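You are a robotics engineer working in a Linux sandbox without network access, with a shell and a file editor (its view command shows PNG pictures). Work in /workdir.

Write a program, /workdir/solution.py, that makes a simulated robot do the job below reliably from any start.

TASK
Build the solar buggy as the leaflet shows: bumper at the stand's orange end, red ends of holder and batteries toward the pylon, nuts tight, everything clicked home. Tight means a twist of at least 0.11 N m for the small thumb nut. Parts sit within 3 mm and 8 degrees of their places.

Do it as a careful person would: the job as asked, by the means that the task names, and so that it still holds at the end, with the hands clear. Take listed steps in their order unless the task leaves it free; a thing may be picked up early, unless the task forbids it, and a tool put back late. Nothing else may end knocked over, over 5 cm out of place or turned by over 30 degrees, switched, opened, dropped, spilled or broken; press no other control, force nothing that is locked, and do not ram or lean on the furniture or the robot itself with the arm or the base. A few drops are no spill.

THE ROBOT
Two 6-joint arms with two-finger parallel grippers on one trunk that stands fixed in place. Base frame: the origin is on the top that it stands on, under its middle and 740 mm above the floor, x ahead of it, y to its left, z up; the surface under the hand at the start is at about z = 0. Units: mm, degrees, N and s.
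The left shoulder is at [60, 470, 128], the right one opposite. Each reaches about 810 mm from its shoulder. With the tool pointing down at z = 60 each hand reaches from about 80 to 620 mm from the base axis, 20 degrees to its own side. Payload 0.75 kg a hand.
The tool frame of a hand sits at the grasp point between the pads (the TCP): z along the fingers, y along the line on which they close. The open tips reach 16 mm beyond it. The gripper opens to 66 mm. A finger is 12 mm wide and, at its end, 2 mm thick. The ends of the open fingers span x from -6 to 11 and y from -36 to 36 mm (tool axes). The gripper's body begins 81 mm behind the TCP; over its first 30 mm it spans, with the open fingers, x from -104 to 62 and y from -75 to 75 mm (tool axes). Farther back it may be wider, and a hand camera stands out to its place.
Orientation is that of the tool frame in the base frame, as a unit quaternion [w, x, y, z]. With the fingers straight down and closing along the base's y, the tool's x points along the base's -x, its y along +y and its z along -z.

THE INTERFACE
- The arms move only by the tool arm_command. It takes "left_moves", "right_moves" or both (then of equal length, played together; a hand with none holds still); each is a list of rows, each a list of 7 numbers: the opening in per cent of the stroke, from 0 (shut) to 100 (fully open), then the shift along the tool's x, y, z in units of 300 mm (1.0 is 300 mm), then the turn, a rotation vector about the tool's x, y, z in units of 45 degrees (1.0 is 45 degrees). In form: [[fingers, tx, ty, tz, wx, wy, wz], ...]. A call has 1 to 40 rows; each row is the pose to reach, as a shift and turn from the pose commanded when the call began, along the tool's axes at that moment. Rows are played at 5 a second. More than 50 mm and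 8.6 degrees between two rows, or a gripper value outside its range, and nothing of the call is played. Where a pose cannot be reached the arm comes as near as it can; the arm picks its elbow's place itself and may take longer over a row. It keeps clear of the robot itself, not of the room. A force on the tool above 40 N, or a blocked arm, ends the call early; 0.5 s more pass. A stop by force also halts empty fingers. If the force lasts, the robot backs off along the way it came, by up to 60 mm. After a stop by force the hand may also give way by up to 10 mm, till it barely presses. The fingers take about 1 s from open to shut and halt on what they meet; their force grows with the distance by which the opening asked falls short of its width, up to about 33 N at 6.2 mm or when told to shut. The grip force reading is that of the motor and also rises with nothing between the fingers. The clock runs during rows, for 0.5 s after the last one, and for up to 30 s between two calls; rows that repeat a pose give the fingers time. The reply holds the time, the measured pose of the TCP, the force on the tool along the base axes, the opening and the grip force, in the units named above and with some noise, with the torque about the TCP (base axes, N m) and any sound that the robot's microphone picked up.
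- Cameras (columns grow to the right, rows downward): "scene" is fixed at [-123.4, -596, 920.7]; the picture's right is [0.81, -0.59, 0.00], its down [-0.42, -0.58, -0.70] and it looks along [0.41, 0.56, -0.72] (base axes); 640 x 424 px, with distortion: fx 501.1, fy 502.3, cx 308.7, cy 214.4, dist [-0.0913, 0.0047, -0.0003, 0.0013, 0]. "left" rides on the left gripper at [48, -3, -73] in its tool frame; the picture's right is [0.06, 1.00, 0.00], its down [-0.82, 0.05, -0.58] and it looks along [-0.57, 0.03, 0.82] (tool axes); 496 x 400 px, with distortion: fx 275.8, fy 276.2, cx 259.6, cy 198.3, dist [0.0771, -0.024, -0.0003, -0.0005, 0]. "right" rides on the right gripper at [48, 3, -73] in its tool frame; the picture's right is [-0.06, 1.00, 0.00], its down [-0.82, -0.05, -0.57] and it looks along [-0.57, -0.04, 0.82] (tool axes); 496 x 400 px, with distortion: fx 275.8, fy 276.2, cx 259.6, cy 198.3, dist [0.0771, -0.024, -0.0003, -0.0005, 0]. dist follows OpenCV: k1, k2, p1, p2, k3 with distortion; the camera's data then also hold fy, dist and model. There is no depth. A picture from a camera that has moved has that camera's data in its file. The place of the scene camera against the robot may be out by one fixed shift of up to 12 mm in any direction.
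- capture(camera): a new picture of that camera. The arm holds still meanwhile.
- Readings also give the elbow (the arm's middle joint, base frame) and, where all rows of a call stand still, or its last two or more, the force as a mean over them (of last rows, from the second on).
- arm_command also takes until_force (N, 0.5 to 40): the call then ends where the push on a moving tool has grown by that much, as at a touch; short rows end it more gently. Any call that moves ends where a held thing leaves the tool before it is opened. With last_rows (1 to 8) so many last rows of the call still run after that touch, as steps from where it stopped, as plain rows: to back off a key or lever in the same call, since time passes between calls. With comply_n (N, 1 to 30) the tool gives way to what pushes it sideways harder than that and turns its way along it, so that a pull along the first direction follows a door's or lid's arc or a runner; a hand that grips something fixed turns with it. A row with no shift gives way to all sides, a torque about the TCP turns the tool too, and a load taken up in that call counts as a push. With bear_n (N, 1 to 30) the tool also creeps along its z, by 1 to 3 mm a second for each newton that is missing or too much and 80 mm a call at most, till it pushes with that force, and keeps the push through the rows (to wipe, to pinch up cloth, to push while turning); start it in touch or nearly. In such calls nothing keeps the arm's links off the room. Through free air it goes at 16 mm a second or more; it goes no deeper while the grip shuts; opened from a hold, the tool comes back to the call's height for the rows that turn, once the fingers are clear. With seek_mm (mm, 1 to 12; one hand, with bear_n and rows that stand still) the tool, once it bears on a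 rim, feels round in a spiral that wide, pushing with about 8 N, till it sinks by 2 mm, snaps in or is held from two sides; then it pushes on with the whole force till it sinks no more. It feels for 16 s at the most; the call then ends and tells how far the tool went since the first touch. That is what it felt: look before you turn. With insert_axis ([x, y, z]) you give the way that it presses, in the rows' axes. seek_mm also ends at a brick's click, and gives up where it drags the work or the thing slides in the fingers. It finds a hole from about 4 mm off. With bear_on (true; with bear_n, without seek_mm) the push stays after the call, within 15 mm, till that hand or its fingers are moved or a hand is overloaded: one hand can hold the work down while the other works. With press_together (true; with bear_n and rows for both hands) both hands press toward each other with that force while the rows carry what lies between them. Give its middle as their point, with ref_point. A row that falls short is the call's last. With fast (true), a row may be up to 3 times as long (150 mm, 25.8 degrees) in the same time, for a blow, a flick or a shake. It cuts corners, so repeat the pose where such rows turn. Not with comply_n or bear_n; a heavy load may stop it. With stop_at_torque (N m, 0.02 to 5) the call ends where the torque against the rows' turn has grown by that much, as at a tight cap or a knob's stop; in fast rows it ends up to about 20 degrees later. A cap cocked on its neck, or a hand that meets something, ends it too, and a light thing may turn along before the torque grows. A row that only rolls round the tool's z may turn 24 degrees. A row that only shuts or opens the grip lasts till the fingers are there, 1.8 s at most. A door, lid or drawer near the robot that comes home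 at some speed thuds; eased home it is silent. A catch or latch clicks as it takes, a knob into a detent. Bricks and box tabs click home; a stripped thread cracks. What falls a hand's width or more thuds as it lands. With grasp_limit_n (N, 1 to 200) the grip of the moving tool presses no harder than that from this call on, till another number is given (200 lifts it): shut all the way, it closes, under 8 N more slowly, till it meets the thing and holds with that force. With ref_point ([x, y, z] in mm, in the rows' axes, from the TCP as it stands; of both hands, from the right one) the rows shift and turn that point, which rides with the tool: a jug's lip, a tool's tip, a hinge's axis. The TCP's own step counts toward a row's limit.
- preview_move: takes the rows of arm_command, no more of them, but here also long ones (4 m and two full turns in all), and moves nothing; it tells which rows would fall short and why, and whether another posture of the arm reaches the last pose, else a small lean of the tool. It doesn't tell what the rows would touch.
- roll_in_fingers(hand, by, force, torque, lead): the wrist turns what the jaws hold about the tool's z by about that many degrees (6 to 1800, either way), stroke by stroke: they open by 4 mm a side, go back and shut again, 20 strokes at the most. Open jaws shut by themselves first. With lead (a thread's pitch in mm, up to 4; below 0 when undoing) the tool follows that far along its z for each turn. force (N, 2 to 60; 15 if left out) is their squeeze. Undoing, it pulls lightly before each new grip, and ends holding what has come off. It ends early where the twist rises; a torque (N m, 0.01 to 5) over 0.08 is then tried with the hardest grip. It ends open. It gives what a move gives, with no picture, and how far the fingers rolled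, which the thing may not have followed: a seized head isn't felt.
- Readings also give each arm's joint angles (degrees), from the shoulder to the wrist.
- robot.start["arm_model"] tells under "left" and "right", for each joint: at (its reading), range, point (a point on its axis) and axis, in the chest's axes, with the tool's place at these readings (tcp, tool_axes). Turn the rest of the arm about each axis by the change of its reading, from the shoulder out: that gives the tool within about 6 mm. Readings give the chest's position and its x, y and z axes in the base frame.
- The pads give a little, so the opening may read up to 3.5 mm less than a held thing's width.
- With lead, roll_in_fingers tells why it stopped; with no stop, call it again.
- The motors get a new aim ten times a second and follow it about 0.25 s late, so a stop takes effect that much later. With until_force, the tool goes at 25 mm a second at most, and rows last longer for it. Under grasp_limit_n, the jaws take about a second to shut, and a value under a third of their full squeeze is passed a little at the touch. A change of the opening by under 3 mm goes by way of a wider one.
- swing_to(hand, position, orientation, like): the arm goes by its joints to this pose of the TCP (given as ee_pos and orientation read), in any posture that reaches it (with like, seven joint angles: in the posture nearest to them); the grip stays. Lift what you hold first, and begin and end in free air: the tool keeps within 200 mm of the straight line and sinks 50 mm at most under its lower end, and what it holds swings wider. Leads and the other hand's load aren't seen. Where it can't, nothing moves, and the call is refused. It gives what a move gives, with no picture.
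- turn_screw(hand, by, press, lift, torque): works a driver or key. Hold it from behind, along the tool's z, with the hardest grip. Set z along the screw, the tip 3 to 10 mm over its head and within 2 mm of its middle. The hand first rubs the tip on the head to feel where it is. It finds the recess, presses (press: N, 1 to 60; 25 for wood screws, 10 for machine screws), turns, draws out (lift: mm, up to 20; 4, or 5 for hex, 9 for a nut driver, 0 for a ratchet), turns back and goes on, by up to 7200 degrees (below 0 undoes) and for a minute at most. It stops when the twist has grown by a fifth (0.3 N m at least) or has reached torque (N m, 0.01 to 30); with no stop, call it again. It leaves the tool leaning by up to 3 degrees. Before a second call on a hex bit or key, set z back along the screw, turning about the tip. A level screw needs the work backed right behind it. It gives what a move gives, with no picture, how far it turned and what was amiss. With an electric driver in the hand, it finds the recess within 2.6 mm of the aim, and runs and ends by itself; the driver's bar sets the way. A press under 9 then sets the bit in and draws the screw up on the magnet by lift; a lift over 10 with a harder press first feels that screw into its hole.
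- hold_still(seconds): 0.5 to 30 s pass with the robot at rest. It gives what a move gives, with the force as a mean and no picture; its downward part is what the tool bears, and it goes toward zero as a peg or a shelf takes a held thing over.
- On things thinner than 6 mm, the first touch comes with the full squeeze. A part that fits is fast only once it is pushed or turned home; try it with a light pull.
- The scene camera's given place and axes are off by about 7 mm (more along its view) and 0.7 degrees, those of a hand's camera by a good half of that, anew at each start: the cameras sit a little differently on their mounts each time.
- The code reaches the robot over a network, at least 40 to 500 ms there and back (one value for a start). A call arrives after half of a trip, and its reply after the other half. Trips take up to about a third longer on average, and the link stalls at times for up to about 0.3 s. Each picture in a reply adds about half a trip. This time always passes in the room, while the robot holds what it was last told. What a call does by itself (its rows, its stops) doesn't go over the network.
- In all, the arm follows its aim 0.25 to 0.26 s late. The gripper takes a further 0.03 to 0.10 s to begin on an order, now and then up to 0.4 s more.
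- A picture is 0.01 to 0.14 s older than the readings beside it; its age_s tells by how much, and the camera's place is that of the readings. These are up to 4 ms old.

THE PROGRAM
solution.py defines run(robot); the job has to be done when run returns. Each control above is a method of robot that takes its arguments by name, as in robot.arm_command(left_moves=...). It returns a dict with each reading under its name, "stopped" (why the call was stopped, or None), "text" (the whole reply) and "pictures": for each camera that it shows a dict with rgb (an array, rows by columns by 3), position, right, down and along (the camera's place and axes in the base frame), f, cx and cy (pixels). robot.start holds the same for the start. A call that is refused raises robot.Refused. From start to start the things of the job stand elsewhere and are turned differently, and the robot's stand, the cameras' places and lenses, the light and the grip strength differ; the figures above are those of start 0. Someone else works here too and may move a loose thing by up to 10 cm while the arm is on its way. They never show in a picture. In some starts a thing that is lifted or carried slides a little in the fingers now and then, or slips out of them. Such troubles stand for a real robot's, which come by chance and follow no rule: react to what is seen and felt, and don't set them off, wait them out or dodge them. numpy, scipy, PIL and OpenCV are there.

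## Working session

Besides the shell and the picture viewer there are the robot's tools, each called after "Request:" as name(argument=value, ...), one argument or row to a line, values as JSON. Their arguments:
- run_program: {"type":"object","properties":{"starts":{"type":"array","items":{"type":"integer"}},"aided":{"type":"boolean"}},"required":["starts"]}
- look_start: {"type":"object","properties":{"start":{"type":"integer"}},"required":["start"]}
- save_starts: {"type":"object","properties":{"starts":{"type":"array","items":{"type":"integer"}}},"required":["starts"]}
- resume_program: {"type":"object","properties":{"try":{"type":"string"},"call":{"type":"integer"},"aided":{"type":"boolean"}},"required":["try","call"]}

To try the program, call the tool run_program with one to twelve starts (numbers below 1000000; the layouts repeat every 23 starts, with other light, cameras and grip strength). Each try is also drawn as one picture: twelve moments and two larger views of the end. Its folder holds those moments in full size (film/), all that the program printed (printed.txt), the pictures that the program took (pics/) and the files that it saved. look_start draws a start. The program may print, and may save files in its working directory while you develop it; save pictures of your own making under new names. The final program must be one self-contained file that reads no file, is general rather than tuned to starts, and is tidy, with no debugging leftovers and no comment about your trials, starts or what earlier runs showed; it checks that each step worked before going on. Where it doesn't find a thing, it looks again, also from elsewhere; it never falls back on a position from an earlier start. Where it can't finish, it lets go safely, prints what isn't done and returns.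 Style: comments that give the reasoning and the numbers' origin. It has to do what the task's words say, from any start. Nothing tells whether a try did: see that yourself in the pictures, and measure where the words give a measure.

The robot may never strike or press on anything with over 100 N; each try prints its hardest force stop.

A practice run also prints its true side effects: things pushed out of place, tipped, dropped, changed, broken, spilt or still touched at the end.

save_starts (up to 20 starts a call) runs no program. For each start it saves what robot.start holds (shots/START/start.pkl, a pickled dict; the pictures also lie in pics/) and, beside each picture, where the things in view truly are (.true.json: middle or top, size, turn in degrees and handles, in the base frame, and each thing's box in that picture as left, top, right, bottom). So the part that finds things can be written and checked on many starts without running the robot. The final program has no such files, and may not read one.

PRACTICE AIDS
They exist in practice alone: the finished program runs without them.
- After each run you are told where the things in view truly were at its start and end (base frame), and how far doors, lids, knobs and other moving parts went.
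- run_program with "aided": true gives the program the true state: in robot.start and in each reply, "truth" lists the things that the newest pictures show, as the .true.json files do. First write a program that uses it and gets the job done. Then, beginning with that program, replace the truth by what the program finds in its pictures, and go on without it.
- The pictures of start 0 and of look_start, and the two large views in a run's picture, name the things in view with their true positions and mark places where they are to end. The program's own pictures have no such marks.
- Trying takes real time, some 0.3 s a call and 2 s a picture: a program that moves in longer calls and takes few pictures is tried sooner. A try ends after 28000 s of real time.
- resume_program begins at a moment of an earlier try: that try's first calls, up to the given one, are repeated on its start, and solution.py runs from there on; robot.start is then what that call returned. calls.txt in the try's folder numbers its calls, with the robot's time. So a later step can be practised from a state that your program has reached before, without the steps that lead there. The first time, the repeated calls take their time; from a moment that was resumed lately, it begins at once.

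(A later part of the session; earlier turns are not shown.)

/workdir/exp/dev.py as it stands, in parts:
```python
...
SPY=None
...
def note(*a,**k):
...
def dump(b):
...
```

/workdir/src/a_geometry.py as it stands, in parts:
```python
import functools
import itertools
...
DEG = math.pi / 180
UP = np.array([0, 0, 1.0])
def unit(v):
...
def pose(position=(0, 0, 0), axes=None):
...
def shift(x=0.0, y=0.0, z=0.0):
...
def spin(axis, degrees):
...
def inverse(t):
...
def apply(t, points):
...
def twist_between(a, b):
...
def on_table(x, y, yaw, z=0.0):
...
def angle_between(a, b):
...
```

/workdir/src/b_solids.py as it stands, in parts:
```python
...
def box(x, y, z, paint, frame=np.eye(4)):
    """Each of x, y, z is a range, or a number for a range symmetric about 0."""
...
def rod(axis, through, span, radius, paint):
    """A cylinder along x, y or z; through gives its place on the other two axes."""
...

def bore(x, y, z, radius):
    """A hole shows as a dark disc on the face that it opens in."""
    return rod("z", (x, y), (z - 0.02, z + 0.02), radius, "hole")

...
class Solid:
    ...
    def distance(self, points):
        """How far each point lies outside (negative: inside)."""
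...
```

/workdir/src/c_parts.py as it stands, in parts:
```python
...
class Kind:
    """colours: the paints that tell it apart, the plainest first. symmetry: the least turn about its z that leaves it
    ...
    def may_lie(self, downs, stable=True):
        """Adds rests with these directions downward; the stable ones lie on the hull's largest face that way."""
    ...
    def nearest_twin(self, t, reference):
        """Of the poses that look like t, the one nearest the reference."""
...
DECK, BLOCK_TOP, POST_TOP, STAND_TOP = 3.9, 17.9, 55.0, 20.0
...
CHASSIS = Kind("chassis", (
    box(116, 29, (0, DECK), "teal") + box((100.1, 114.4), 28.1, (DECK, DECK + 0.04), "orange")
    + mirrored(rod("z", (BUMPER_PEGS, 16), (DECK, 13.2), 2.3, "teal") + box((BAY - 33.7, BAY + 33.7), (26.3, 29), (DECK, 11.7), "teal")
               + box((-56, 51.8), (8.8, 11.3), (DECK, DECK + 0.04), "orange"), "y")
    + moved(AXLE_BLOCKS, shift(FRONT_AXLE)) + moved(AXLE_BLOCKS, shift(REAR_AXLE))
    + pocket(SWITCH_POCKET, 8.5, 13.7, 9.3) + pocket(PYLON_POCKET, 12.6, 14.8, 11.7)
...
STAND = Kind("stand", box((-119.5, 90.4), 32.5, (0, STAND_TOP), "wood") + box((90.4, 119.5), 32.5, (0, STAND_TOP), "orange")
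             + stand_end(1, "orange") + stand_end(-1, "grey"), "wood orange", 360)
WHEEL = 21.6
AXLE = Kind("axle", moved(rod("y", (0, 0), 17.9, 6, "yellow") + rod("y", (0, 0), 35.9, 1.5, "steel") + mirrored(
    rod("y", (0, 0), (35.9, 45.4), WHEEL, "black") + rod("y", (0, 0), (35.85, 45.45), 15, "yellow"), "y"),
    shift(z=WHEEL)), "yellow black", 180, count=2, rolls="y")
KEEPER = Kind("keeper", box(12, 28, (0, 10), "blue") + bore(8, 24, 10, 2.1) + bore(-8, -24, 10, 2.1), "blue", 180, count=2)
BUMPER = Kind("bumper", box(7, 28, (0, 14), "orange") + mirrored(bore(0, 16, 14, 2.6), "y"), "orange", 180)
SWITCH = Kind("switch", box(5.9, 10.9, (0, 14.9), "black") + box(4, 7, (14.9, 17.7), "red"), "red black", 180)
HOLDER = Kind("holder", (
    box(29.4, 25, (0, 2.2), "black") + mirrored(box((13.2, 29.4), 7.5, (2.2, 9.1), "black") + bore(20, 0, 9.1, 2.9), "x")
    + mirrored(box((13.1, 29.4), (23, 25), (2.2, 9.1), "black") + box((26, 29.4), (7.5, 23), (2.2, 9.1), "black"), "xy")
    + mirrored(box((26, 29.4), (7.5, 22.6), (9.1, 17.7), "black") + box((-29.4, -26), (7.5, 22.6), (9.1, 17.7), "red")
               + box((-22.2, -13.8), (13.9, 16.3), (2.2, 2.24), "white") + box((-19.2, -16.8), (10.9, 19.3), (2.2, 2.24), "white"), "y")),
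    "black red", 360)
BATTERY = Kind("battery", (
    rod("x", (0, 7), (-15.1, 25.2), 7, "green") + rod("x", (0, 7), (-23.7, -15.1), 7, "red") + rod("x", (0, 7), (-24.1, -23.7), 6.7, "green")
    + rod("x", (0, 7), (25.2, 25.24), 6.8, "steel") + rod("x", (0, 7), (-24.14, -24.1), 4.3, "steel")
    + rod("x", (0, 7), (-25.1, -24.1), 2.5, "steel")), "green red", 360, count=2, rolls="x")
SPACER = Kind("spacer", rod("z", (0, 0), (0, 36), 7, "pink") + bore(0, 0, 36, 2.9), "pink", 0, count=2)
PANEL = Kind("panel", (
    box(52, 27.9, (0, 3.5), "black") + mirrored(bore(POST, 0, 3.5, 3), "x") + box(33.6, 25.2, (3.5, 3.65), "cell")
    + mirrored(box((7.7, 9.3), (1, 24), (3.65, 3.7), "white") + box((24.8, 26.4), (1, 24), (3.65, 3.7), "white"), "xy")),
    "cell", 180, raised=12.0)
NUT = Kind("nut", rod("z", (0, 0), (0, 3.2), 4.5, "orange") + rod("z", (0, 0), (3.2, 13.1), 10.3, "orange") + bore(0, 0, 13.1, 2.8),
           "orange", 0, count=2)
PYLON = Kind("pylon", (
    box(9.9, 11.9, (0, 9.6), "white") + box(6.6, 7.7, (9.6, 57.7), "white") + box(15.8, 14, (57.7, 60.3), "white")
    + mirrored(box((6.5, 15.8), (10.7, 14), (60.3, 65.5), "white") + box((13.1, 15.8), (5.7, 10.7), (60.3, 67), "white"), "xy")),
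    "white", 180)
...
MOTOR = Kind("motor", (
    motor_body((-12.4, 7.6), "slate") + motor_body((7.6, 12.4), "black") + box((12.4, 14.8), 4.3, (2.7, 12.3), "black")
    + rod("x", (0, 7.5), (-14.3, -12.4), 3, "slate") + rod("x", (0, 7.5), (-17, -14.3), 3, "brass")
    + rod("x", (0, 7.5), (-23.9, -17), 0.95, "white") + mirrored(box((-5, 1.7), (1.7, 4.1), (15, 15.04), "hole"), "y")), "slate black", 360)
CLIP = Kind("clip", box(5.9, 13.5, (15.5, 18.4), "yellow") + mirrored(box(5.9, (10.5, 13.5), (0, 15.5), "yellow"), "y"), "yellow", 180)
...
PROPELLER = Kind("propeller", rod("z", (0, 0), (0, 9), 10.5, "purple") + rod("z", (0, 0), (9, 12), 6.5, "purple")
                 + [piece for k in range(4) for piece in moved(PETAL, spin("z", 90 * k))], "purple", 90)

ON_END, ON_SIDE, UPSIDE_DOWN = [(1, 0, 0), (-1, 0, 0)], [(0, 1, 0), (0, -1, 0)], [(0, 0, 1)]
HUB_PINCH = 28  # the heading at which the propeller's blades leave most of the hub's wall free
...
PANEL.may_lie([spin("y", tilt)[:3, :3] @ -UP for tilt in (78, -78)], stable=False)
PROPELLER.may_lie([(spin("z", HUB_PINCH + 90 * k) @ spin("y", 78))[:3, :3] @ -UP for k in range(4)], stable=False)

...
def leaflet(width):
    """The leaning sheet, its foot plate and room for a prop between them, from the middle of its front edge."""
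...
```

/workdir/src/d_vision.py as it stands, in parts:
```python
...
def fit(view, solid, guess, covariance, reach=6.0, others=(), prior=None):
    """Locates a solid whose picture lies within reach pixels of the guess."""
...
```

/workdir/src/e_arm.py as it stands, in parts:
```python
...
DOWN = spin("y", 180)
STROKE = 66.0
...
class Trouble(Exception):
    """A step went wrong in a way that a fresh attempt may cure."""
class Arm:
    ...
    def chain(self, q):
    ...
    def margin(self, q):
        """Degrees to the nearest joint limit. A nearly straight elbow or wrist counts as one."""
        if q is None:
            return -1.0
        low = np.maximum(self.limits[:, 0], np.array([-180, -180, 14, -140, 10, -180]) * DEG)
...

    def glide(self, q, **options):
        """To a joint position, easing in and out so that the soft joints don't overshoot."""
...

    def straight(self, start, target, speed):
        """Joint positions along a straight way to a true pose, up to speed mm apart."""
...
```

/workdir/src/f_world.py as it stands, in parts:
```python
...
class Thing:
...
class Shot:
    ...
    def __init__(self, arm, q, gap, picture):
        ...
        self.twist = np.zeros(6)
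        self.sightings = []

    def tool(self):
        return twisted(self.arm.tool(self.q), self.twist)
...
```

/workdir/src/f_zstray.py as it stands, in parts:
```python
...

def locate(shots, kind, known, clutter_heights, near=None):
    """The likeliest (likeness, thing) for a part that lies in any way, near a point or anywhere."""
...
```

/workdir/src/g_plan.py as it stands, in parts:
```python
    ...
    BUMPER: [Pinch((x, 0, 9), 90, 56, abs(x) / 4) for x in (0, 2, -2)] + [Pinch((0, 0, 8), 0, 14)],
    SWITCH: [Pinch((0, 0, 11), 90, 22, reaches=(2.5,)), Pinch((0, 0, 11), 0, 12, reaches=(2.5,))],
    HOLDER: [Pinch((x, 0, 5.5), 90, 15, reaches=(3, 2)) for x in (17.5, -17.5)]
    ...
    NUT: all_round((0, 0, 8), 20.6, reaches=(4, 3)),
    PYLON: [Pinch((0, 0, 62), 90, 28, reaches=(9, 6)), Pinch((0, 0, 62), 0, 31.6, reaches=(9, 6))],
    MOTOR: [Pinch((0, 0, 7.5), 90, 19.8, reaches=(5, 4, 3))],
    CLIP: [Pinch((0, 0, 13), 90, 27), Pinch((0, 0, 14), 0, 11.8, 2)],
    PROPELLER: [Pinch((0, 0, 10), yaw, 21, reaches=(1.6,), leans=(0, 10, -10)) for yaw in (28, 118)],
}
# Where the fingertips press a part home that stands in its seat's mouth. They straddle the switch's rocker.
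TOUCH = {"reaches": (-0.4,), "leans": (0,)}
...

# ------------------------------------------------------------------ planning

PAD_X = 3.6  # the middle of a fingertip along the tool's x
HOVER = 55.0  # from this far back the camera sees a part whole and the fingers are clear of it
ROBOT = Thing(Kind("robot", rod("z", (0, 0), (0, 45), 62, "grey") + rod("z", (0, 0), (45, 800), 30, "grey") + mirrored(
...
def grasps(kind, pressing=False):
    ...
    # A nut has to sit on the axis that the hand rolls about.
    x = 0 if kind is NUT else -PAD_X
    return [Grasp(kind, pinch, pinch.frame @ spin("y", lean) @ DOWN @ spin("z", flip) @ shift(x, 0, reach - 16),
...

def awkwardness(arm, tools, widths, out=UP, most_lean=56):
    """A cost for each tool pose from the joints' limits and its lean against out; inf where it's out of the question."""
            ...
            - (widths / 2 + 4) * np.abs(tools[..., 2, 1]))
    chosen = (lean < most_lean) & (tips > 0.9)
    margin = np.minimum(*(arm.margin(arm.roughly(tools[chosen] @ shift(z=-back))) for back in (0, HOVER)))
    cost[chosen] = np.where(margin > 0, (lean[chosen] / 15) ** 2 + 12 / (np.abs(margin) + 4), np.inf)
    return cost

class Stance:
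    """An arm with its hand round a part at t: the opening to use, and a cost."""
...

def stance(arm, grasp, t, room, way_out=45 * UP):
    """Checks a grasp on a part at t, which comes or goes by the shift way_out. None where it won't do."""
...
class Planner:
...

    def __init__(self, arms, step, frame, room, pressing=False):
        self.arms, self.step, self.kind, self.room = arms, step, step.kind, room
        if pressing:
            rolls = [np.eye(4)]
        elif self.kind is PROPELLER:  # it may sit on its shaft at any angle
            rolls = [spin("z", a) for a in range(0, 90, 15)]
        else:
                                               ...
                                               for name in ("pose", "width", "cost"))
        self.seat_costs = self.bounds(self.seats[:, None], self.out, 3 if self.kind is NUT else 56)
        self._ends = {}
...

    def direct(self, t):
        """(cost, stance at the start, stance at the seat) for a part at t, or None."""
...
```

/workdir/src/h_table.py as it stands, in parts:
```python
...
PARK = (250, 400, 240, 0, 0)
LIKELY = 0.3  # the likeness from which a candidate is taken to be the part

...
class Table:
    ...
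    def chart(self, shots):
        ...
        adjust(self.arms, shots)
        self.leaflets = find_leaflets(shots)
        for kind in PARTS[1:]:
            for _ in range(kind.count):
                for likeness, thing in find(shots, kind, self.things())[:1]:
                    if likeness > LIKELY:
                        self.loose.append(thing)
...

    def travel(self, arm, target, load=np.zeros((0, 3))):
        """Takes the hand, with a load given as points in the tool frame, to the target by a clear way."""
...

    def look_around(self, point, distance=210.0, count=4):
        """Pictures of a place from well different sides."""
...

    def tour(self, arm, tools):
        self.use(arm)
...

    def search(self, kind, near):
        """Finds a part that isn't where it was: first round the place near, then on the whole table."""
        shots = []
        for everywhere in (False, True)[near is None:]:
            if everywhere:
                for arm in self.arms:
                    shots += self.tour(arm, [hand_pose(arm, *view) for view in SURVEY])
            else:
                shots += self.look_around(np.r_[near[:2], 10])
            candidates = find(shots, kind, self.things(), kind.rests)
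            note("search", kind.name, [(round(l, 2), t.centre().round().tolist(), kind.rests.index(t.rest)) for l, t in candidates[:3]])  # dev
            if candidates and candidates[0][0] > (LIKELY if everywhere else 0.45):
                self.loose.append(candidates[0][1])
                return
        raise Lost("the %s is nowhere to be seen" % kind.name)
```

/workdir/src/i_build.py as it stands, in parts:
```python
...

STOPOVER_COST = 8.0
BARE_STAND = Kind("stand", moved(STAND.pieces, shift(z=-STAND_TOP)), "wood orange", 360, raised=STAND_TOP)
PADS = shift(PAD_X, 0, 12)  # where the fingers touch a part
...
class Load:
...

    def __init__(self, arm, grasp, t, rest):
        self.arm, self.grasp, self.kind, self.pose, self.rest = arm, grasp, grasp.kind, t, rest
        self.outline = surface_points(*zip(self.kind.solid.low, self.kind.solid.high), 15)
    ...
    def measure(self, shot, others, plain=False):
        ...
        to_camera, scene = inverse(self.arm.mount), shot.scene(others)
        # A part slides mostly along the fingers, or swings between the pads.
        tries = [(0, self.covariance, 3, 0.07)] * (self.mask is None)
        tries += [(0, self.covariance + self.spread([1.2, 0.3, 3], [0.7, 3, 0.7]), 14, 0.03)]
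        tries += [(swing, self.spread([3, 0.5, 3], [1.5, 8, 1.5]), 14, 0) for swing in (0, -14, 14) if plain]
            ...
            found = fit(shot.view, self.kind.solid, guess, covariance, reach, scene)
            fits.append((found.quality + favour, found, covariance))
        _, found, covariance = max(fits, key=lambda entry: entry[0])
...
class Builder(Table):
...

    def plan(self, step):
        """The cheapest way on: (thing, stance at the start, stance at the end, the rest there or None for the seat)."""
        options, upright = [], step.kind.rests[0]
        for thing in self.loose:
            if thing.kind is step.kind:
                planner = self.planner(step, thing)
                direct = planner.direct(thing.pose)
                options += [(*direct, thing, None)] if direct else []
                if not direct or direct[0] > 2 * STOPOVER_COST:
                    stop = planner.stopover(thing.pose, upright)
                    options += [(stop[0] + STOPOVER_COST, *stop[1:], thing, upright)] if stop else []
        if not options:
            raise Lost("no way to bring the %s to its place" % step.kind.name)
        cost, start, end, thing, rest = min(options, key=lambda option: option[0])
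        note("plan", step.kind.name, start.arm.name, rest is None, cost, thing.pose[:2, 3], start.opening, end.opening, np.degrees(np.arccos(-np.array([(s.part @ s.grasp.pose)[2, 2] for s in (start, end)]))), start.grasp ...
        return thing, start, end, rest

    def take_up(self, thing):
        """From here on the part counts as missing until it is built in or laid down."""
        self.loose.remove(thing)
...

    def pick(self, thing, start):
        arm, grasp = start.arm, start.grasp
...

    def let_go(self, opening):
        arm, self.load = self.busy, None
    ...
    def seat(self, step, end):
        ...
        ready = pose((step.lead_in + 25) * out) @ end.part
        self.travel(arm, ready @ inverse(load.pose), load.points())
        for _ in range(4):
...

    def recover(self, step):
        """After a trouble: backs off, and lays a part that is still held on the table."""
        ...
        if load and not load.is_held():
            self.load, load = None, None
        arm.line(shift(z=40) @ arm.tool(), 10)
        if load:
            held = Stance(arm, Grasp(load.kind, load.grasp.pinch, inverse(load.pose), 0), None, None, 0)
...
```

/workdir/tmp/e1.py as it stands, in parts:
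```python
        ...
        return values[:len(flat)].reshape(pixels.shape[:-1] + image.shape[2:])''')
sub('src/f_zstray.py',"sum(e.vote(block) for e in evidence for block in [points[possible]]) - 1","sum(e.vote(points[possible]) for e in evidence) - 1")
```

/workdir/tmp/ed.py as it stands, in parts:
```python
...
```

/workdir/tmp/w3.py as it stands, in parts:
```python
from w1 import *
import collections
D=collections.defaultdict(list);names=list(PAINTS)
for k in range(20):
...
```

```bash
cd /workdir/tmp; cat > e3.py <<'EOF'
from ed import *
Z='src/f_zstray.py'
# ---- undersides
sub(B,'''def bore(x, y, z, radius):
    """A hole shows as a dark disc on the face that it opens in."""
    return rod("z", (x, y), (z - 0.02, z + 0.02), radius, "hole")''','''def bore(x, y, top, radius):
    """A hole right through a part shows as a dark disc on the two faces that it opens in."""
    return [piece for z in (0, top) for piece in rod("z", (x, y), (z - 0.02, z + 0.02), radius, "hole")]''')
sub(C,'''ON_END, ON_SIDE, UPSIDE_DOWN''','''PANEL_REST = Kind("rest", box(42, 20, (-12, 0), "wood"), "wood", 180)  # it lies hidden under the panel

ON_END, ON_SIDE, UPSIDE_DOWN''')
sub(C,'''PROPELLER.may_lie([(spin("z", HUB_PINCH + 90 * k) @ spin("y", 78))[:3, :3] @ -UP for k in range(4)], stable=False)''',
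 '''PROPELLER.may_lie([(spin("z", HUB_PINCH + 90 * k) @ spin("x", 78))[:3, :3] @ -UP for k in range(4)], stable=False)''')
# ---- planner
sub(G,'''    PROPELLER: [Pinch((0, 0, 10), yaw, 21, reaches=(1.6,), leans=(0, 10, -10)) for yaw in (28, 118)],''',
'''    PROPELLER: [Pinch((0, 0, z), HUB_PINCH + yaw, 21, reaches=(reach,), leans=leans) for yaw in (0, 90)
                for z, reach, leans in ((10, 1.6, (0, 10, -10)), (1.5, 1.5, range(130, 231, 10)))],''')
sub(G,'''PYLON: [Pinch((0, 0, 62), 90, 28, reaches=(9, 6)), Pinch((0, 0, 62), 0, 31.6, reaches=(9, 6))],''',
'''PYLON: [Pinch((0, 0, 62), yaw, width, reaches=(16, 12, 9, 6)) for yaw, width in ((90, 28), (0, 31.6))],''')
sub(G,'''SWITCH: [Pinch((0, 0, 11), 90, 22, reaches=(2.5,)), Pinch((0, 0, 11), 0, 12, reaches=(2.5,))],''',
'''SWITCH: [Pinch((0, 0, 11), yaw, width, reaches=(4, 2.5, 1)) for yaw, width in ((90, 22), (0, 12))],''')
between(G,'# Where the fingertips press a part home','# ------------------------------------------------------------------ planning','''

def fingertips(top, width=0, yaws=range(0, 180, 15)):
    """Ways to set the fingertips on a part's top. When they lean, a corner of their 10 mm comes first."""
    return [Pinch((0, 0, top), yaw, width, reaches=(-0.4 - 5 * math.tan(lean * DEG),), leans={lean, -lean})
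            for yaw in yaws for lean in (0, 20, 30, 40)]


# Where a part is pressed home or dragged. The tips straddle the switch's rocker and the spacer's post.
PRESSES = {kind: fingertips(top) for kind, top in (
    (CHASSIS, DECK), (AXLE, WHEEL + 6), (KEEPER, 10), (BUMPER, 14), (HOLDER, 2.2), (BATTERY, 14), (PANEL, 3.7), (NUT, 13.1),
    (PYLON, 60.3), (MOTOR, 15), (CLIP, 18.4), (PROPELLER, 12))}
PRESSES.update({SWITCH: fingertips(14.9, 16, [90]), SPACER: fingertips(36, 9)})


''')
sub(G,"out=UP, most_lean=56):","out=UP, most_lean=66):")
sub(G,"x = 0 if kind is NUT else -PAD_X","x = 0 if kind is NUT and not pressing else -PAD_X")
sub(G,'''    def __init__(self, arms, step, frame, room, pressing=False):
        self.arms, self.step, self.kind, self.room = arms, step, step.kind, room
''','''    def __init__(self, arms, step, frame, room, pressing=False):
        self.arms, self.step, self.kind, self.frame, self.room = arms, step, step.kind, frame, room
        low, high = self.kind.solid.low, self.kind.solid.high
        self.outline = surface_points(*zip(low, high), 12)
        self.outline = self.outline[self.kind.solid.distance(self.outline) < 4]
''')
between(G,"    def direct(self, t):",None,'''    def starts(self, t, further=0.0, count=1):
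        """The best (cost, stance, grasp's number) to take a part at t, where each grasp costs something further on."""
        further = self.costs + further

        def check(a, k):
            start = stance(self.arms[a], self.grasps[k], t, self.room)
            return start and (further[k] + start.cost, start, k)
        return self.cheapest(further + self.bounds(t), check, count)

    def direct(self, t):
        """The move from t right into the seat, or None."""
        def check(a, k):
            end = self.end(a, k)
            start = end and stance(self.arms[a], self.grasps[k], t, self.room)
            return start and Move(self.costs[k] + start.cost + 2 * end.cost, start, end, "seat")
        return next(iter(self.cheapest(self.costs + self.bounds(t) + 2 * self.seat_costs.min(1), check)), None)

    def has_room(self, t, mm):
        return self.room.distances(apply(t, self.outline), mm + 1.0).min() > mm

    def free_spots(self):
        """Places on the table with room for the part, and a cost that is lower where there is more."""
        spots = np.array([(x, y, 0) for x in range(110, 500, 20) for y in range(-360, 361, 20)], float)
        room = np.min([self.room.distances(spots + [0, 0, z], 200.0) for z in (3, 14, 35)], 0)
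        # The hands need the room round the stand.
        room = np.minimum(room, STAND.solid.distance(apply(inverse(self.frame), spots)) - 30)
        spare = room - np.linalg.norm((self.kind.solid.high - self.kind.solid.low)[:2]) / 2 * (0.4 if self.kind is CHASSIS else 1)
        return spots[spare > 10], 60 / np.minimum(spare[spare > 10], 50)

    def leans(self, rest):
        """What each grasp's lean costs on a part that lies so; inf where the table is in the way."""
        tools = rest.pose @ self.poses
        costs = lean_cost(tools)
        for k in np.flatnonzero(np.isfinite(costs)):
            hand = hand_points(round(self.widths[k] + 4))
            if (apply(tools[k], hand[:, :3])[:, 2] - hand[:, 3]).min() < 0.9:
                costs[k] = np.inf
        return costs

    def stopover(self, t, rest, held=None):
        """The move that leaves the part lying in rest, well placed to go on; or None.

        held: the stance of a hand that already has the part."""
        lying, upright = self.leans(rest), self.kind.rests[0]
        legs = [[(0, held, 0)] if held else [(cost, start, lying[k]) for cost, start, k in self.starts(t, lying, 10)]]
        if legs[0] and rest is upright:
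            def last(a, k):
                end = self.end(a, k)
                return end and (self.costs[k] + 2 * end.cost + lying[k], end, lying[k])
            legs.append(self.cheapest(self.costs + 2 * self.seat_costs.min(1) + lying, last, 10))
        elif legs[0] and rest.stable:
            righting = self.costs + lying + self.leans(upright)
            legs.append(self.cheapest(np.array([righting] * 2), lambda a, k: (righting[k], Stance(self.arms[a], self.grasps[k]), lying[k]), 10))
        spots, crowding = self.free_spots()
        if not all(legs) or not len(spots):
            return None
        places = np.array([pose(spot) for spot in spots])[:, None] @ [spin("z", yaw) @ rest.pose for yaw in range(0, 360, 30)]
        costs = [np.array([cost - lean + awkwardness(leg.arm, places @ leg.grasp.pose, leg.grasp.width) for cost, leg, lean in options])
                 for options in legs]
        bounds = sum(cost.min(0) for cost in costs) + crowding[:, None]
        for index in np.argsort(bounds, axis=None, kind="stable")[:300]:
            i, j = np.unravel_index(index, bounds.shape)
            if np.isfinite(bounds[i, j]) and self.has_room(places[i, j], 7):
                chosen = [options[cost[:, i, j].argmin()][1] for options, cost in zip(legs, costs)]
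                there = [stance(leg.arm, leg.grasp, places[i, j], self.room) for leg in chosen]
                if all(there):
                    return Move(bounds[i, j] + STOPOVER_COST, chosen[0], there[0], rest)
        return None

    def onward(self, t):
        """The best next move for a part at t, or None. One that lies upside down is righted in two goes."""
        moves = [self.direct(t)]
        if not moves[0] or moves[0].cost > 2 * STOPOVER_COST:
            moves.append(self.stopover(t, self.kind.rests[0]))
        if not any(moves):
            moves = [self.stopover(t, rest) for rest in self.kind.rests[1:] if rest.tilt < angle_between(t[:3, 2], UP) - 40]
        return cheapest_move(moves)

    def drag(self, t):
        """A move that slides the part along the table to where it can be gripped, or None."""
        tips, moves = Planner(self.arms, self.step, self.frame, self.room, pressing=True), []
        touches = [entry[1] for entry in tips.starts(t, count=8)]
        for yaw, length in itertools.product(range(0, 360, 30), (50, 90)) if touches else ():
            way = [pose(spin("z", yaw)[:3, 0] * length * share) @ t for share in (0.25, 0.5, 0.75, 1)]
            if all(self.has_room(place, 1) for place in way):
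                grips = self.starts(way[-1], self.leans(self.kind.rests[0]))
                for start in touches if grips else ():
                    stances = [stance(start.arm, start.grasp, place, self.room) for place in way]
                    if all(stances):
                        moves.append(Move(grips[0][0] + start.cost + stances[-1].cost + length / 40, start, stances[-1], "drag"))
                        break
        return cheapest_move(moves)
''')
sub(G,'''def awkwardness(arm, tools, widths, out=UP, most_lean=66):
    """A cost for each tool pose from the joints' limits and its lean against out; inf where it's out of the question."""
    cost = np.full(tools.shape[:-2], np.inf)
    lean = np.degrees(np.arccos(np.clip(-tools[..., :3, 2] @ out, -1, 1)))
''','''def lean_cost(tools, out=UP, most=66):
    lean = np.degrees(np.arccos(np.clip(-tools[..., :3, 2] @ out, -1, 1)))
    return np.where(lean < most, (lean / 15) ** 2, np.inf)


def awkwardness(arm, tools, widths, *lean_limits):
    """A cost for each tool pose from its lean and the joints' limits; inf where it's out of the question."""
    cost = lean_cost(tools, *lean_limits)
''')
sub(G,'''    chosen = (lean < most_lean) & (tips > 0.9)
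''','''    cost[tips < 0.9] = np.inf
    chosen = np.isfinite(cost)
''')
sub(G,"cost[chosen] = np.where(margin > 0, (lean[chosen] / 15) ** 2 + 12 / (np.abs(margin) + 4), np.inf)","cost[chosen] += np.where(margin > 0, 12 / (np.abs(margin) + 4), np.inf)")
between(G,"class Stance:","def stance(",'''# An arm with its hand round a part at a pose, the opening to use there, and a cost.
Stance = collections.namedtuple("Stance", "arm grasp part opening cost", defaults=(None, None, 0))
# From one stance to another. goal: "seat", "drag" or the rest that the part is laid in.
Move = collections.namedtuple("Move", "cost start end goal")


def cheapest_move(moves):
    return min(filter(None, moves), key=lambda move: move.cost, default=None)


''')
sub(A,"import functools","import collections\nimport functools")
sub(I,"STOPOVER_COST = 8.0\n","")
sub(G,"HOVER = 55.0","STOPOVER_COST = 8.0  # a second pick is about as risky as leaning the hand by 40 degrees\nHOVER = 55.0")
sub(G,"self.out, 3 if self.kind is NUT else 56)","self.out, 3 if self.kind is NUT else 25 if pressing else 56)")
between(I,"    def plan(self, step):","    def take_up",'''    def plan(self, step):
        """The next move, and the thing that it is made with: a part for this step, or one that is in its way."""
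        def best(things, moves):
            move = cheapest_move(moves)
            return move and (things[moves.index(move)], move)
        parts = [thing for thing in self.loose if thing.kind is step.kind]
        found = best(parts, [self.planner(step, thing).onward(thing.pose) for thing in parts])
        places = [apply(self.frame() @ step.seat, step.kind.solid.middle), parts[0].centre()]
        for other in sorted(self.loose, key=lambda thing: np.linalg.norm(places - thing.centre(), axis=1).min())[:5]:
            if not found and other not in parts and self.planner(step, parts[0], other).onward(parts[0].pose):
                own_step = next(later for later in STEPS if later.kind is other.kind)
                found = best([other], [self.planner(own_step, other).stopover(other.pose, other.kind.rests[0])])
        found = found or best(parts, [self.planner(step, thing).drag(thing.pose) for thing in parts])
        if not found:
            raise Lost("there is no way to bring the %s to its place" % step.kind.name)
        note("plan", found[0].kind.name, found[1].start.arm.name, getattr(found[1].goal, "tilt", found[1].goal), found[1].cost, found[0].pose[:2, 3], found[1].end.part[:2, 3], found[1].start.opening, found[1].end.opening, np.degrees(np.arccos(-np.array([(s.part @ s.grasp.pose)[2, 2] for s in found[1][1:3]]))).round(), found[1].start.grasp.pose[:3, 3])  # dev
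        return found

''')
EOF
python3 e3.py; cat > x6.py <<'EOF'
from w1 import *
CH=pickle.load(open('chart.pkl','rb'))
def world(k):
    rb=Rb(k);arms=[Arm(rb,n) for n in ('left','right')];E,TW,TH,L,H=CH[k]
    for a,e in zip(arms,E):a.errors=e
    return arms,[Thing(KINDS[n],p,*([None] if n=='battery' and p[2,3]>1 else [])) for n,p in TH],[Thing(leaflet(w),p) for w,p in L],Room.layered(H)
def builder(k):
    b=Builder.__new__(Builder);b.arms,things,b.leaflets,b.layers=world(k);b.heights=CH[k][4];b.stand,b.loose=things[0],things[1:];b.buggy=b.busy=b.load=None;b.built=[]
    return b
def play(b,step):
    txt=''
    for _ in range(5):
        try: th,m=b.plan(step)
        except Lost: return txt+'NO',False
        b.loose.remove(th);txt+=('' if th.kind is step.kind else f'[{th.kind.name[:3]}]')+f'{m.start.arm.name[0]}{m.cost:.0f}'
        if m.goal=='seat': b.add(step,inverse(b.frame())@m.end.part);return txt,True
        txt+='~' if m.goal=='drag' else '>' if m.goal.tilt<1 else f'/{m.goal.tilt:.0f}/'
        b.loose.append(Thing(th.kind,m.end.part,th.rest) if m.goal=='drag' else Thing(th.kind,m.end.part,m.goal) if m.goal.stable else Thing(th.kind,on_table(*m.end.part[:2,3],17),th.kind.rests[0]))
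    return txt+'LOOP',False
def job(k):
    b=builder(k);txt='';t0=time.time()
    for step in STEPS:
        s,ok=play(b,step);txt+=f' {step.kind.name[:3]}:{s}'
        if not ok: b.loose.remove(max([t for t in b.loose if t.kind is step.kind],key=lambda t:t.pose[0,3]));b.add(step,step.seat)
    print(k,round(time.time()-t0),txt,flush=True)
if __name__=='__main__':
    import multiprocessing
    multiprocessing.Pool(2).map(job,list(map(int,sys.argv[1:])) or range(20),1)
EOF
export OMP_NUM_THREADS=1 OPENBLAS_NUM_THREADS=1; python3 x6.py 4 7 11 17 14 1
```

```text
7 35  cha:l3 axl:r3 axl:l4 kee:l4 kee:l8~l1 bum:l25>r14 swi:r2 hol:l2 bat:l8 bat:l8 spa:r1 spa:r7 pan:r3 nut:r1 nut:r11>l1 pyl:r14 mot:r20 cli:r15 pro:r12>l2
4 41  cha:r6 axl:r2 axl:l3 kee:l11>r1 kee:l1 bum:l25>r15 swi:r2 hol:l23~l17>r2 bat:l9 bat:l21>r8 spa:r1 spa:r1 pan:r1 nut:r1 nut:r1 pyl:r4 mot:r7 cli:r5 pro:r12>l3
11 40  cha:r7 axl:r2 axl:l4 kee:r2 kee:l1 bum:[pyl]r11>l26>r15 swi:r2 hol:l2 bat:l8 bat:l10 spa:r1 spa:l1 pan:r1 nut:r1 nut:r11>l1 pyl:l1 mot:r9 cli:r9 pro:r12>l2
17 46  cha:r4 axl:r2 axl:l4 kee:l12>r1 kee:l19>l1 bum:[pyl]r12>l26>r15 swi:r2 hol:l5 bat:l9 bat:l19>r8 spa:r1 spa:r1 pan:r1 nut:r1 nut:r1 pyl:r1 mot:r6 cli:r15>l4 pro:r12>l2
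1 27  cha:l6 axl:r2 axl:l3 kee:r1 kee:l18>l1 bum:l25>r15 swi:r9 hol:l2 bat:r9 bat:l11 spa:r1 spa:r3 pan:r3 nut:r1 nut:r11>l1 pyl:r3 mot:r9 cli:r5 pro:r12>l2
14 75  cha:l3 axl:r2 axl:l3 kee:l1 kee:l1 bum:l26>r15 swi:r3 hol:l15>l2 bat:l9 bat:l7~l10 spa:l1 spa:r3 pan:r2 nut:r1 nut:l3 pyl:r7 mot:l12 cli:l7 pro:r13>l3
```

```bash
cd /workdir/tmp; cat > e4.py <<'EOF'
from ed import *
Z='src/f_zstray.py'
between(E,"    def glide(self, q, **options):","    def straight",'''    def follow(self, way, speed=40.0, **options):
        """Through joint positions at up to speed mm a row, easing in and out so that the soft joints don't overshoot."""
        way = np.array([self.q, *way])
        marks = [self.chain(q)[0] for q in way]
        steps = np.array([twist_between(a, b) for a, b in zip(marks, marks[1:])])
        rows = np.r_[0, np.cumsum(np.maximum(np.linalg.norm(steps[:, :3], axis=1) / speed, np.linalg.norm(steps[:, 3:], axis=1) / (7.5 * DEG)))]
        self.play(np.transpose([np.interp(eased(rows[-1]) * rows[-1], rows, angles) for angles in way.T]), **options)

    def glide(self, q, **options):
        self.follow(np.linspace(self.q, q, 5)[1:], **options)

''')
between(H,"    def travel(self, arm, target","    def look_around",'''    def shortfall(self, arm, way, load, room):
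        """By how much a way through joint positions comes closer to anything than room mm, or than its ends do nearby."""
        hand, things = hand_points(round(arm.opening))[::3], self.room()
        points, extra = np.vstack([hand[:, :3], load]), np.r_[hand[:, 3], np.zeros(len(load))]
        tools = [arm.tool(q) for a, b in zip([arm.q] + way, way)  # the joints' lever arms give a check every 20 mm or less
                 for q in np.linspace(a, b, 2 + int(np.abs(b - a) @ [450, 450, 400, 200, 250, 100] / 20))[1:]]
        tools, clear = np.array([arm.tool()] + tools), []
        for tool in tools:
            there = apply(tool, points)
            clear.append((np.minimum(things.distances(there, extra + room), there[:, 2]) - extra).min())
        ends = [clear[k] - 1 + 0.25 * np.linalg.norm(tools[:, :3, 3] - tools[k, :3, 3], axis=1) for k in (0, -1)]
        return (np.minimum(np.minimum(*ends), room - 0.1) - clear).max()

    def travel(self, arm, target, load=np.zeros((0, 3))):
        """Takes the hand, with a load given as points in the tool frame, to the target by a clear way."""
        goal = arm.solve(target)
        if arm.margin(goal) < -3:
            raise Trouble("a pose is beyond the %s arm's reach" % arm.name)
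        raised, high = np.array([0, -6, 0, 0, 0, 0]) * DEG, arm.solve(hand_pose(arm, 270, 230, 250, 0, 0))
        best = np.inf, None
        for via, (up, down) in itertools.product((0, 1), ((0, 0), (1, 1), (2, 2), (4, 1), (1, 4), (4, 4))):
            middle = [np.r_[high[:5], (arm.q[5] + goal[5]) / 2]] * via
            way = [arm.q + up * raised] * (up > 0) + middle + [goal + down * raised] * (down > 0) + [goal]
            best = min(best, (self.shortfall(arm, way, load, 20), way), key=lambda pair: pair[0])
            if best[0] <= 0:
                break
        note("travel", len(best[1]), best[0])  # dev
        if best[0] > 12:
            raise Trouble("there is no clear way for the %s arm" % arm.name)
        for q in best[1]:
            arm.glide(q, rest=2 if q is goal else 0)

    def carry(self, arm, target, load):
        """Like travel, but as low as the things allow, so that a part that slips can't fall far."""
        goal, ways = arm.solve(target), []
        ground = np.maximum(widened(np.maximum(relief(self.things()), self.heights), 12) + 12, CARRY_HEIGHT)
        points, shares = np.vstack([hand_points(round(arm.opening))[::3, :3], load]), np.linspace(0, 1, 25)
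        for bow in (0, 35, -35, 70, -70, 120, -120) if goal is not None else ():
            tools = np.array([arm.tool(q) for q in np.linspace(arm.q, goal, len(shares))])
            here, there = tools[[0, -1], :3, 3]
            tools[:, :3, 3] = here + np.outer(shares, there - here) + np.outer(np.sin(math.pi * shares), bow * unit(np.cross(UP, there - here)))
            hand = points @ tools[:, :3, :3].transpose(0, 2, 1) + tools[:, None, :3, 3]
            least = tools[:, 2, 3] + (height_at(ground, hand) - hand[..., 2]).max(1)
            least[[0, -1]] = np.maximum(least[[0, -1]], [here[2], there[2]])
            run = np.r_[0, np.cumsum(np.linalg.norm(np.diff(tools[:, :2, 3], axis=0), axis=1))]
            tools[:, 2, 3] = (least - np.abs(run - run[:, None])).max(1)  # it climbs and sinks at 45 degrees
            if arm.margin(arm.roughly(tools)).min() > -2:
                ways.append(((tools[:, 2, 3] - least.min() + 15).mean() * (run[-1] + 100), tools))
        for _, tools in sorted(ways, key=lambda pair: pair[0])[:3]:
            way = [arm.solve(tool) for tool in tools] + [goal]
            if min(map(arm.margin, way)) > -3 and np.abs(np.diff(way, axis=0)).max() < 1 and self.shortfall(arm, way, load, 8) <= 0:
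                note("carry", tools[::4, 2, 3].round(), path=tools[:, :3, 3])  # dev
                return arm.follow(way, 28)
        self.travel(arm, target, load)

''')
sub(H,"LIKELY = 0.3","CARRY_HEIGHT = 20.0  # of a carried part's underside\nLIKELY = 0.3")
sub(E,'''        if q is None:
            return -1.0''','''        if q is None:
            return -90.0''')
between(H,"    def look_around(self","    def tour",'''    def look_around(self, point, distance):
        """Four pictures of a place from well different sides."""
        room, options = self.room(), {arm: [] for arm in self.arms}
        for arm, yaw, tilt in itertools.product(self.arms, range(0, 360, 30), (-25, -10, 5, 20, 35)):
            axes = (spin("z", yaw) @ DOWN @ spin("y", -tilt))[:3, :3]
            ray = axes @ (-0.31, 0, 0.95)  # through the upper half of the picture, which the fingers leave free
            tool = pose(point - distance * ray - axes @ arm.mount[:3, 3], axes)
            if ray[2] < -0.75 and arm.margin(arm.roughly(tool)) > 4 and room.hand_clearance(tool, STROKE, 25) > 20:
                options[arm].append((tool, ray))
        arm = max(self.arms, key=lambda a: len(options[a]))
        chosen = sorted(options[arm], key=lambda option: option[1][2])[:1]
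        while len(chosen) < min(4, len(options[arm])):
            chosen.append(max(options[arm], key=lambda option: min(angle_between(option[1], ray) for _, ray in chosen)))
        return self.tour(arm, sorted((tool for tool, _ in chosen), key=lambda tool: arm.roughly(tool)[5]))

''')
between(H,"    def search(self",None,'''    def search(self, kind, near):
        """Finds a part that isn't where it was: round the place near, else on the whole table."""
        shots = [] if near is None else self.look_around(np.r_[near[:2], 10], 270)
        likeness, thing = locate(shots, kind, self.things(), self.heights, near)
        if likeness < 0.45:
            for arm in self.arms:
                shots += self.tour(arm, [hand_pose(arm, *view) for view in SURVEY])
            likeness, thing = locate(shots, kind, self.things(), self.heights)
        if thing:
            shots += self.look_around(thing.centre(), 165 + kind.solid.radius / 2)
            likeness, thing = locate(shots, kind, self.things(), self.heights, thing.centre())
        note("search", kind.name, likeness, thing and (thing.centre().round(), round(angle_between(thing.pose[:3, 2], UP)), bool(thing.rest)), found=thing and thing.pose, name=kind.name, shots=[(s.arm.name, s.q, s.n) for s in shots], known=dump(self))  # dev
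        if likeness < LIKELY:
            raise Lost("the %s is nowhere to be seen" % kind.name)
        self.loose.append(thing)
''')
sub(F,'''        self.sightings = []
''','''        self.sightings = []
        self.n = SPY and SPY.n  # dev
''')
sub(H,'''        self.leaflets = find_leaflets(shots)
        self.heights = clutter(shots, self.things())
''','''        self.leaflets = find_leaflets(shots)
        self.loose = [as_it_lies(shots, thing, self.things(thing)) for thing in self.loose]
        hidden = [Thing(PANEL_REST, thing.pose) for thing in self.loose if thing.kind is PANEL]
        self.heights = np.maximum(clutter(shots, self.things()), relief(hidden))
''')
sub(Z,"def locate(",'''def as_it_lies(shots, thing, others):
    """The thing itself, or a freely posed one where that shows it to lie on something."""
    views, free = clear_views(shots, thing, others, 6), Thing(thing.kind, shift(z=2) @ thing.pose, None)
    if len(views) < 3 or thing.solid.radius > 50:
        return thing
    gain = refine(views, free, others) - refine(views, Thing(thing.kind, thing.pose), others)
    note("lies", thing.kind.name, gain, free.centre()[2] - thing.centre()[2], angle_between(free.pose[:3, 2], UP)) if gain > 0.02 else 0  # dev
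    return free if gain > 0.04 and free.centre()[2] > thing.centre()[2] + 2.5 else thing


def locate(''')
# ---- builder
between(I,"    def pick(self, thing, start):","    def let_go",'''    def reach_for(self, thing, start):
        """Brings the hand to just before a part. Gives the part's pose as this arm sees it."""
        arm, hold = start.arm, start.grasp.pose
        self.use(arm)
        arm.opening = start.opening
        self.travel(arm, start.part @ hold @ shift(z=-HOVER))
        self.take_up(thing)
        arm.line(self.confirm(self.look(arm), thing) @ hold @ shift(z=-22), 10)
        part = self.confirm(self.look(arm), thing)
        arm.settle(part @ hold @ shift(z=-16), (part @ hold)[:3, 2], within=0.6)
        return part

    def drag(self, thing, start, end):
        """Slides a part along the table under the fingertips. It may turn on the way, so it is looked for afterward."""
        arm, way = start.arm, pose(end.part[:3, 3] - start.part[:3, 3])
        touch = shift(z=-1) @ self.reach_for(thing, start) @ start.grasp.pose
        arm.opening = start.grasp.width
        arm.line(touch, 3, touching=True)
        bend = arm.bend(-5 * UP)
        arm.play([q + bend for q in [arm.q] * 3 + arm.straight(arm.q, way @ touch, 5)], touching=True)
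        note("dragged", arm.tool()[:3, 3] - (way @ touch)[:3, 3], arm.force)  # dev
        self.last_seen = apply(way, thing.centre())
        self.let_go(arm.opening)

    def pick(self, thing, start):
        arm, grasp = start.arm, start.grasp
        part = self.reach_for(thing, start)
        target = part @ grasp.pose
        arm.line(target, 4)
        if thing.kind is PROPELLER and thing.pose[2, 2] > 0:  # only 2 mm of the hub's wall rise above the blades, so the tips rest on these
            arm.line(target @ shift(z=2), 2, touching=True)
        note("at grasp", twist_between(target, arm.tool())[:3])  # dev
        arm.grip(0, grasp_limit_n=200)
        held = inverse(arm.tool()) @ part
        note("shut", arm.gap, grasp.width, twist_between(target, arm.tool())[:3])  # dev
        self.load = Load(arm, grasp, shift(y=-apply(held, grasp.pinch.frame[:3, 3])[1]) @ held)
        if not self.load.is_held():
            raise Trouble("the fingers missed the %s" % thing.kind.name)
        arm.line(shift(z=CARRY_HEIGHT + 5) @ arm.tool(), 10)
        self.load.measure(self.look(arm, grasp.width), self.things(), plain=True)

    def put_down(self, end, rest):
        load, arm = self.load, self.load.arm
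        self.carry(arm, shift(z=CARRY_HEIGHT + 2) @ end.part @ inverse(load.pose), load.points())
        load.measure(self.look(arm, load.grasp.width), self.things(), plain=True)
        target = end.part @ inverse(load.pose)
        arm.line(shift(z=5) @ target, 8)
        arm.line(shift(z=-1) @ target, 2, touching=True)
        note("put down", twist_between(target, arm.tool())[:3])  # dev
        thing = laid_down(Thing(load.kind, end.part, rest), arm.tool() @ load.pose)
        self.last_seen = thing.centre()
        if rest.stable:
            self.loose.append(thing)
        self.let_go(end.opening)

''')
sub(I,'''    def __init__(self, arm, grasp, t, rest):
        self.arm, self.grasp, self.kind, self.pose, self.rest = arm, grasp, grasp.kind, t, rest''','''    def __init__(self, arm, grasp, t):
        self.arm, self.grasp, self.kind, self.pose = arm, grasp, grasp.kind, t''')
sub(I,"self.travel(arm, ready @ inverse(load.pose), load.points())","self.carry(arm, ready @ inverse(load.pose), load.points())")
sub(I,"            fits.append((found.quality + favour, found, covariance))","            fits.append((found.quality + favour * (1 + 40 / (found.runs + 5)), found, covariance))")
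sub(I,"tries = [(0, self.covariance, 3, 0.07)]","tries = [(0, self.covariance, 3, 0.05)]")
sub(I,"[0.7, 3, 0.7]), 14, 0.03)]","[0.7, 3, 0.7]), 14, 0.025)]")
sub(I,"# A part slides mostly along the fingers, or swings between the pads.","# A part slides mostly along the fingers, or swings between the pads. The fewer its edges, the more likely a chance fit.")
between(I,"    def recover(self, step):",None,'''    def recover(self):
        """After a trouble: backs off, and lays a part that is still held on the table."""
        arm, load = self.busy, self.load
        if load:
            self.last_seen = apply(arm.tool() @ load.pose, load.kind.solid.middle)
        if load and not load.is_held():
            self.load, load = None, None
            arm.grip(min(arm.gap + 8, STROKE))
        back = shift(z=15) @ arm.tool() if load else arm.tool() @ shift(z=-40)
        if arm.margin(arm.solve(back, arm.q)) > -3:
            arm.line(back, 10)
        if load:
            planner = self.planner(next(step for step in STEPS if step.kind is load.kind))
            held = Stance(arm, Grasp(load.kind, load.grasp.pinch, inverse(load.pose), 0))
            move = next(filter(None, (planner.stopover(None, rest, held) for rest in load.kind.rests)), None)
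            if not move:
                raise Lost("there is no place to lay the %s down" % load.kind.name)
            self.put_down(move.end, move.goal)

    def advance(self, step, may_press):
        """One move toward a step's end. Tells whether it was a press on a part in its seat's mouth."""
        for kind in {step.kind, *self.missing()}:
            while kind in self.missing():
                self.search(kind, self.last_seen)
        for thing in self.loose:
            seat = self.in_mouth(step, thing) if thing.kind is step.kind and may_press else None
            if seat is not None:
                self.finish(step, thing, seat)
                return True
        thing, move = self.plan(step)
        if move.goal == "drag":
            self.drag(thing, move.start, move.end)
        else:
            self.pick(thing, move.start)
            self.seat(step, move.end) if move.goal == "seat" else self.put_down(move.end, move.goal)
        return False

    def perform(self, step):
        """Does one step of the leaflet, with fresh attempts where something goes wrong."""
        done, presses, troubled = len(self.built) + 1, 0, False
        for _ in range(12):
            try:
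                if troubled:
                    self.recover()
                presses, troubled = presses + 1 if self.advance(step, presses < 2) else 0, False
            except Trouble as trouble:
                print("%s; trying again" % trouble)
                note("TROUBLE", trouble, self.busy.tool()[:3, 3])  # dev
                troubled = True
            if len(self.built) == done:
                return
        raise Lost("the %s couldn't be fitted" % step.kind.name)
''')
sub(I,'''        for kind in {step.kind, *self.missing()}:
            while kind in self.missing():
                self.search(kind, self.last_seen)
''','''        for kind in self.missing():
            self.search(kind, self.last_seen)
''')
sub(I,"    def advance(self",'''    def missing(self):
        """The kinds of the parts still to be built in whose places aren't known."""
        needed = collections.Counter(step.kind for step in STEPS[len(self.built):])
        return list((needed - collections.Counter(thing.kind for thing in self.loose)).elements())

    def advance(self''')
sub(I,"            self.load, load = None, None\n            arm.grip(min(arm.gap + 8, STROKE))\n","            self.load, load = None, None\n")
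EOF
python3 e4.py; cat > x3.py <<'EOF'
from w1 import *
import core
def job(k):
    arms,shots=setup(k);t0=time.time();b=Table.__new__(Table);b.arms=arms;b.stand=b.buggy=None;b.leaflets=[];b.loose=[];out=[]
    core.note=lambda *a,**kw:out.append(' '.join(map(fmt,a)))
    b.chart(shots);bad=''
    for t in truth(k):
        kind,T=truepose(t);c=[x for x in b.loose if x.kind is kind]
        e=min(([np.linalg.norm((x.pose-T)[:2,3]),np.linalg.norm(twist_between(T,kind.nearest_twin(x.pose,T))[3:])/DEG] for x in c),default=[99,99])
        if e[0]>16 or e[1]>6: bad+=f' {kind.name}:{e[0]:.0f}/{e[1]:.0f}'
    print(k,round(time.time()-t0),len(b.loose),[t.kind.name for t in b.loose if not t.rest],out,'BAD'+bad if bad else '',flush=True)
    return [a.errors for a in arms],[s.twist for s in shots],[(t.kind.name,t.pose) for t in [b.stand]+b.loose],[(2*l.solid.high[1],l.pose) for l in b.leaflets],b.heights
if __name__=='__main__':
    import multiprocessing
    ks=list(map(int,sys.argv[1:])) or range(20)
    old=pickle.load(open('chart.pkl','rb')) if os.path.exists('chart.pkl') else {}
    old.update(zip(ks,multiprocessing.Pool(2).map(job,ks,1)));pickle.dump(old,open('chart.pkl','wb'))
EOF
export OMP_NUM_THREADS=1 OPENBLAS_NUM_THREADS=1; python3 x3.py 14 4 7 1 11 17 9 0 2>&1 | cut -c1-330; python3 x6.py 14 4
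```

```text
14 32 19 [] ['lies battery 0.04 2.12 10.41'] 
4 33 19 [] ['lies keeper 0.02 -0.35 1.44', 'lies clip 0.05 1.79 6.63'] 
7 32 19 [] ['lies keeper 0.03 -1.90 6.15'] 
1 34 19 [] ['lies bumper 0.04 -0.33 3.38', 'lies spacer 0.02 -0.41 0.91'] 
11 32 19 [] [] 
17 35 19 [] ['lies battery 0.06 -1.55 4.24'] 
9 32 19 [] ['lies battery 0.02 -0.83 2.53', 'lies bumper 0.05 -0.41 4.97'] 
0 30 19 [] ['lies battery 0.03 -1.03 12.46', 'lies bumper 0.03 -0.42 2.76'] 
4 39  cha:r6 axl:r2 axl:l3 kee:l11>r1 kee:l1 bum:l25>r15 swi:r2 hol:l23~l17>r2 bat:l9 bat:l21>r8 spa:r1 spa:r1 pan:r1 nut:r1 nut:r1 pyl:r4 mot:r7 cli:r5 pro:r12>l3
14 69  cha:l3 axl:r2 axl:l3 kee:l1 kee:l1 bum:l26>r15 swi:r3 hol:l15>l2 bat:l9 bat:l7~l10 spa:l1 spa:r3 pan:r2 nut:r1 nut:l3 pyl:r7 mot:l12 cli:l7 pro:r13>l3
```

```bash
cd /workdir/tmp; cat > e5.py <<'EOF'
from ed import *
Z='src/f_zstray.py'
between(Z,"def as_it_lies","def locate(","")
sub(H,'''        self.loose = [as_it_lies(shots, thing, self.things(thing)) for thing in self.loose]
        hidden = [Thing(PANEL_REST, thing.pose) for thing in self.loose if thing.kind is PANEL]
        self.heights = np.maximum(clutter(shots, self.things()), relief(hidden))
''','''        self.heights = clutter(shots, self.things())
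        for thing in self.loose:
            inner, outer, around = (widened(relief([thing]), mm) > 0 for mm in (9, 15, 30))
            note("ring", thing.kind.name, (self.heights[outer & ~inner] > 0).mean()) if (self.heights[outer & ~inner] > 0).mean() > 0.15 else 0  # dev
            if thing.kind is PANEL:
                self.heights = np.maximum(self.heights, relief([Thing(PANEL_REST, thing.pose)]))
            elif (self.heights[outer & ~inner] > 0).mean() > 0.5:  # with clutter all round it, a part lies on something flat
                thing.pose, thing.rest, self.heights[around] = shift(z=3) @ thing.pose, None, 0
                refine(clear_views(shots, thing, self.things(), 6), thing, self.things())
''')
EOF
python3 e5.py; export OMP_NUM_THREADS=1 OPENBLAS_NUM_THREADS=1; python3 x3.py 2>&1 | cut -c1-230; python3 x6.py 14; python3 -c "
import pickle;print([p.round(2) for n,p in pickle.load(open('chart.pkl','rb'))[14][2] if n=='battery'])"
```

```text
0 26 19 [] [] 
1 28 19 [] ['ring keeper 0.17'] 
2 27 19 [] ['ring battery 0.19'] 
3 27 19 [] [] 
5 25 19 [] [] 
4 27 19 [] [] 
7 26 19 [] [] 
6 28 19 [] [] 
9 28 19 [] [] 
8 30 19 [] [] 
11 30 19 [] [] 
10 32 19 [] [] 
12 28 19 [] [] 
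13 30 19 [] [] 
14 26 19 ['battery'] ['ring battery 0.59'] 
15 27 19 [] [] 
16 29 19 [] [] 
17 30 19 [] [] 
18 28 19 [] [] 
19 27 19 [] [] 
14 35  cha:l3 axl:r2 axl:l3 kee:l1 kee:l1 bum:l26>r15 swi:r3 hol:l15>l2 bat:l9 bat:l9 spa:l1 spa:r3 pan:r2 nut:r1 nut:l3 pyl:r7 mot:l12 cli:l7 pro:r13>l3
[array([[-1.0000e+00,  9.0000e-02, -2.0000e-02,  4.3165e+02],
       [-8.0000e-02, -9.9000e-01, -1.0000e-01,  3.7450e+02],
       [-3.0000e-02, -1.0000e-01,  9.9000e-01,  2.2100e+00],
       [ 0.0000e+00,  0.0000e+00,  0.0000e+00,  1.0000e+00]]), array([[  0.35,  -0.94,   0.  , 169.2 ],
       [  0.94,   0.35,   0.  , 306.83],
       [  0.  ,   0.  ,   1.  ,   0.  ],
       [  0.  ,   0.  ,   0.  ,   1.  ]])]
```

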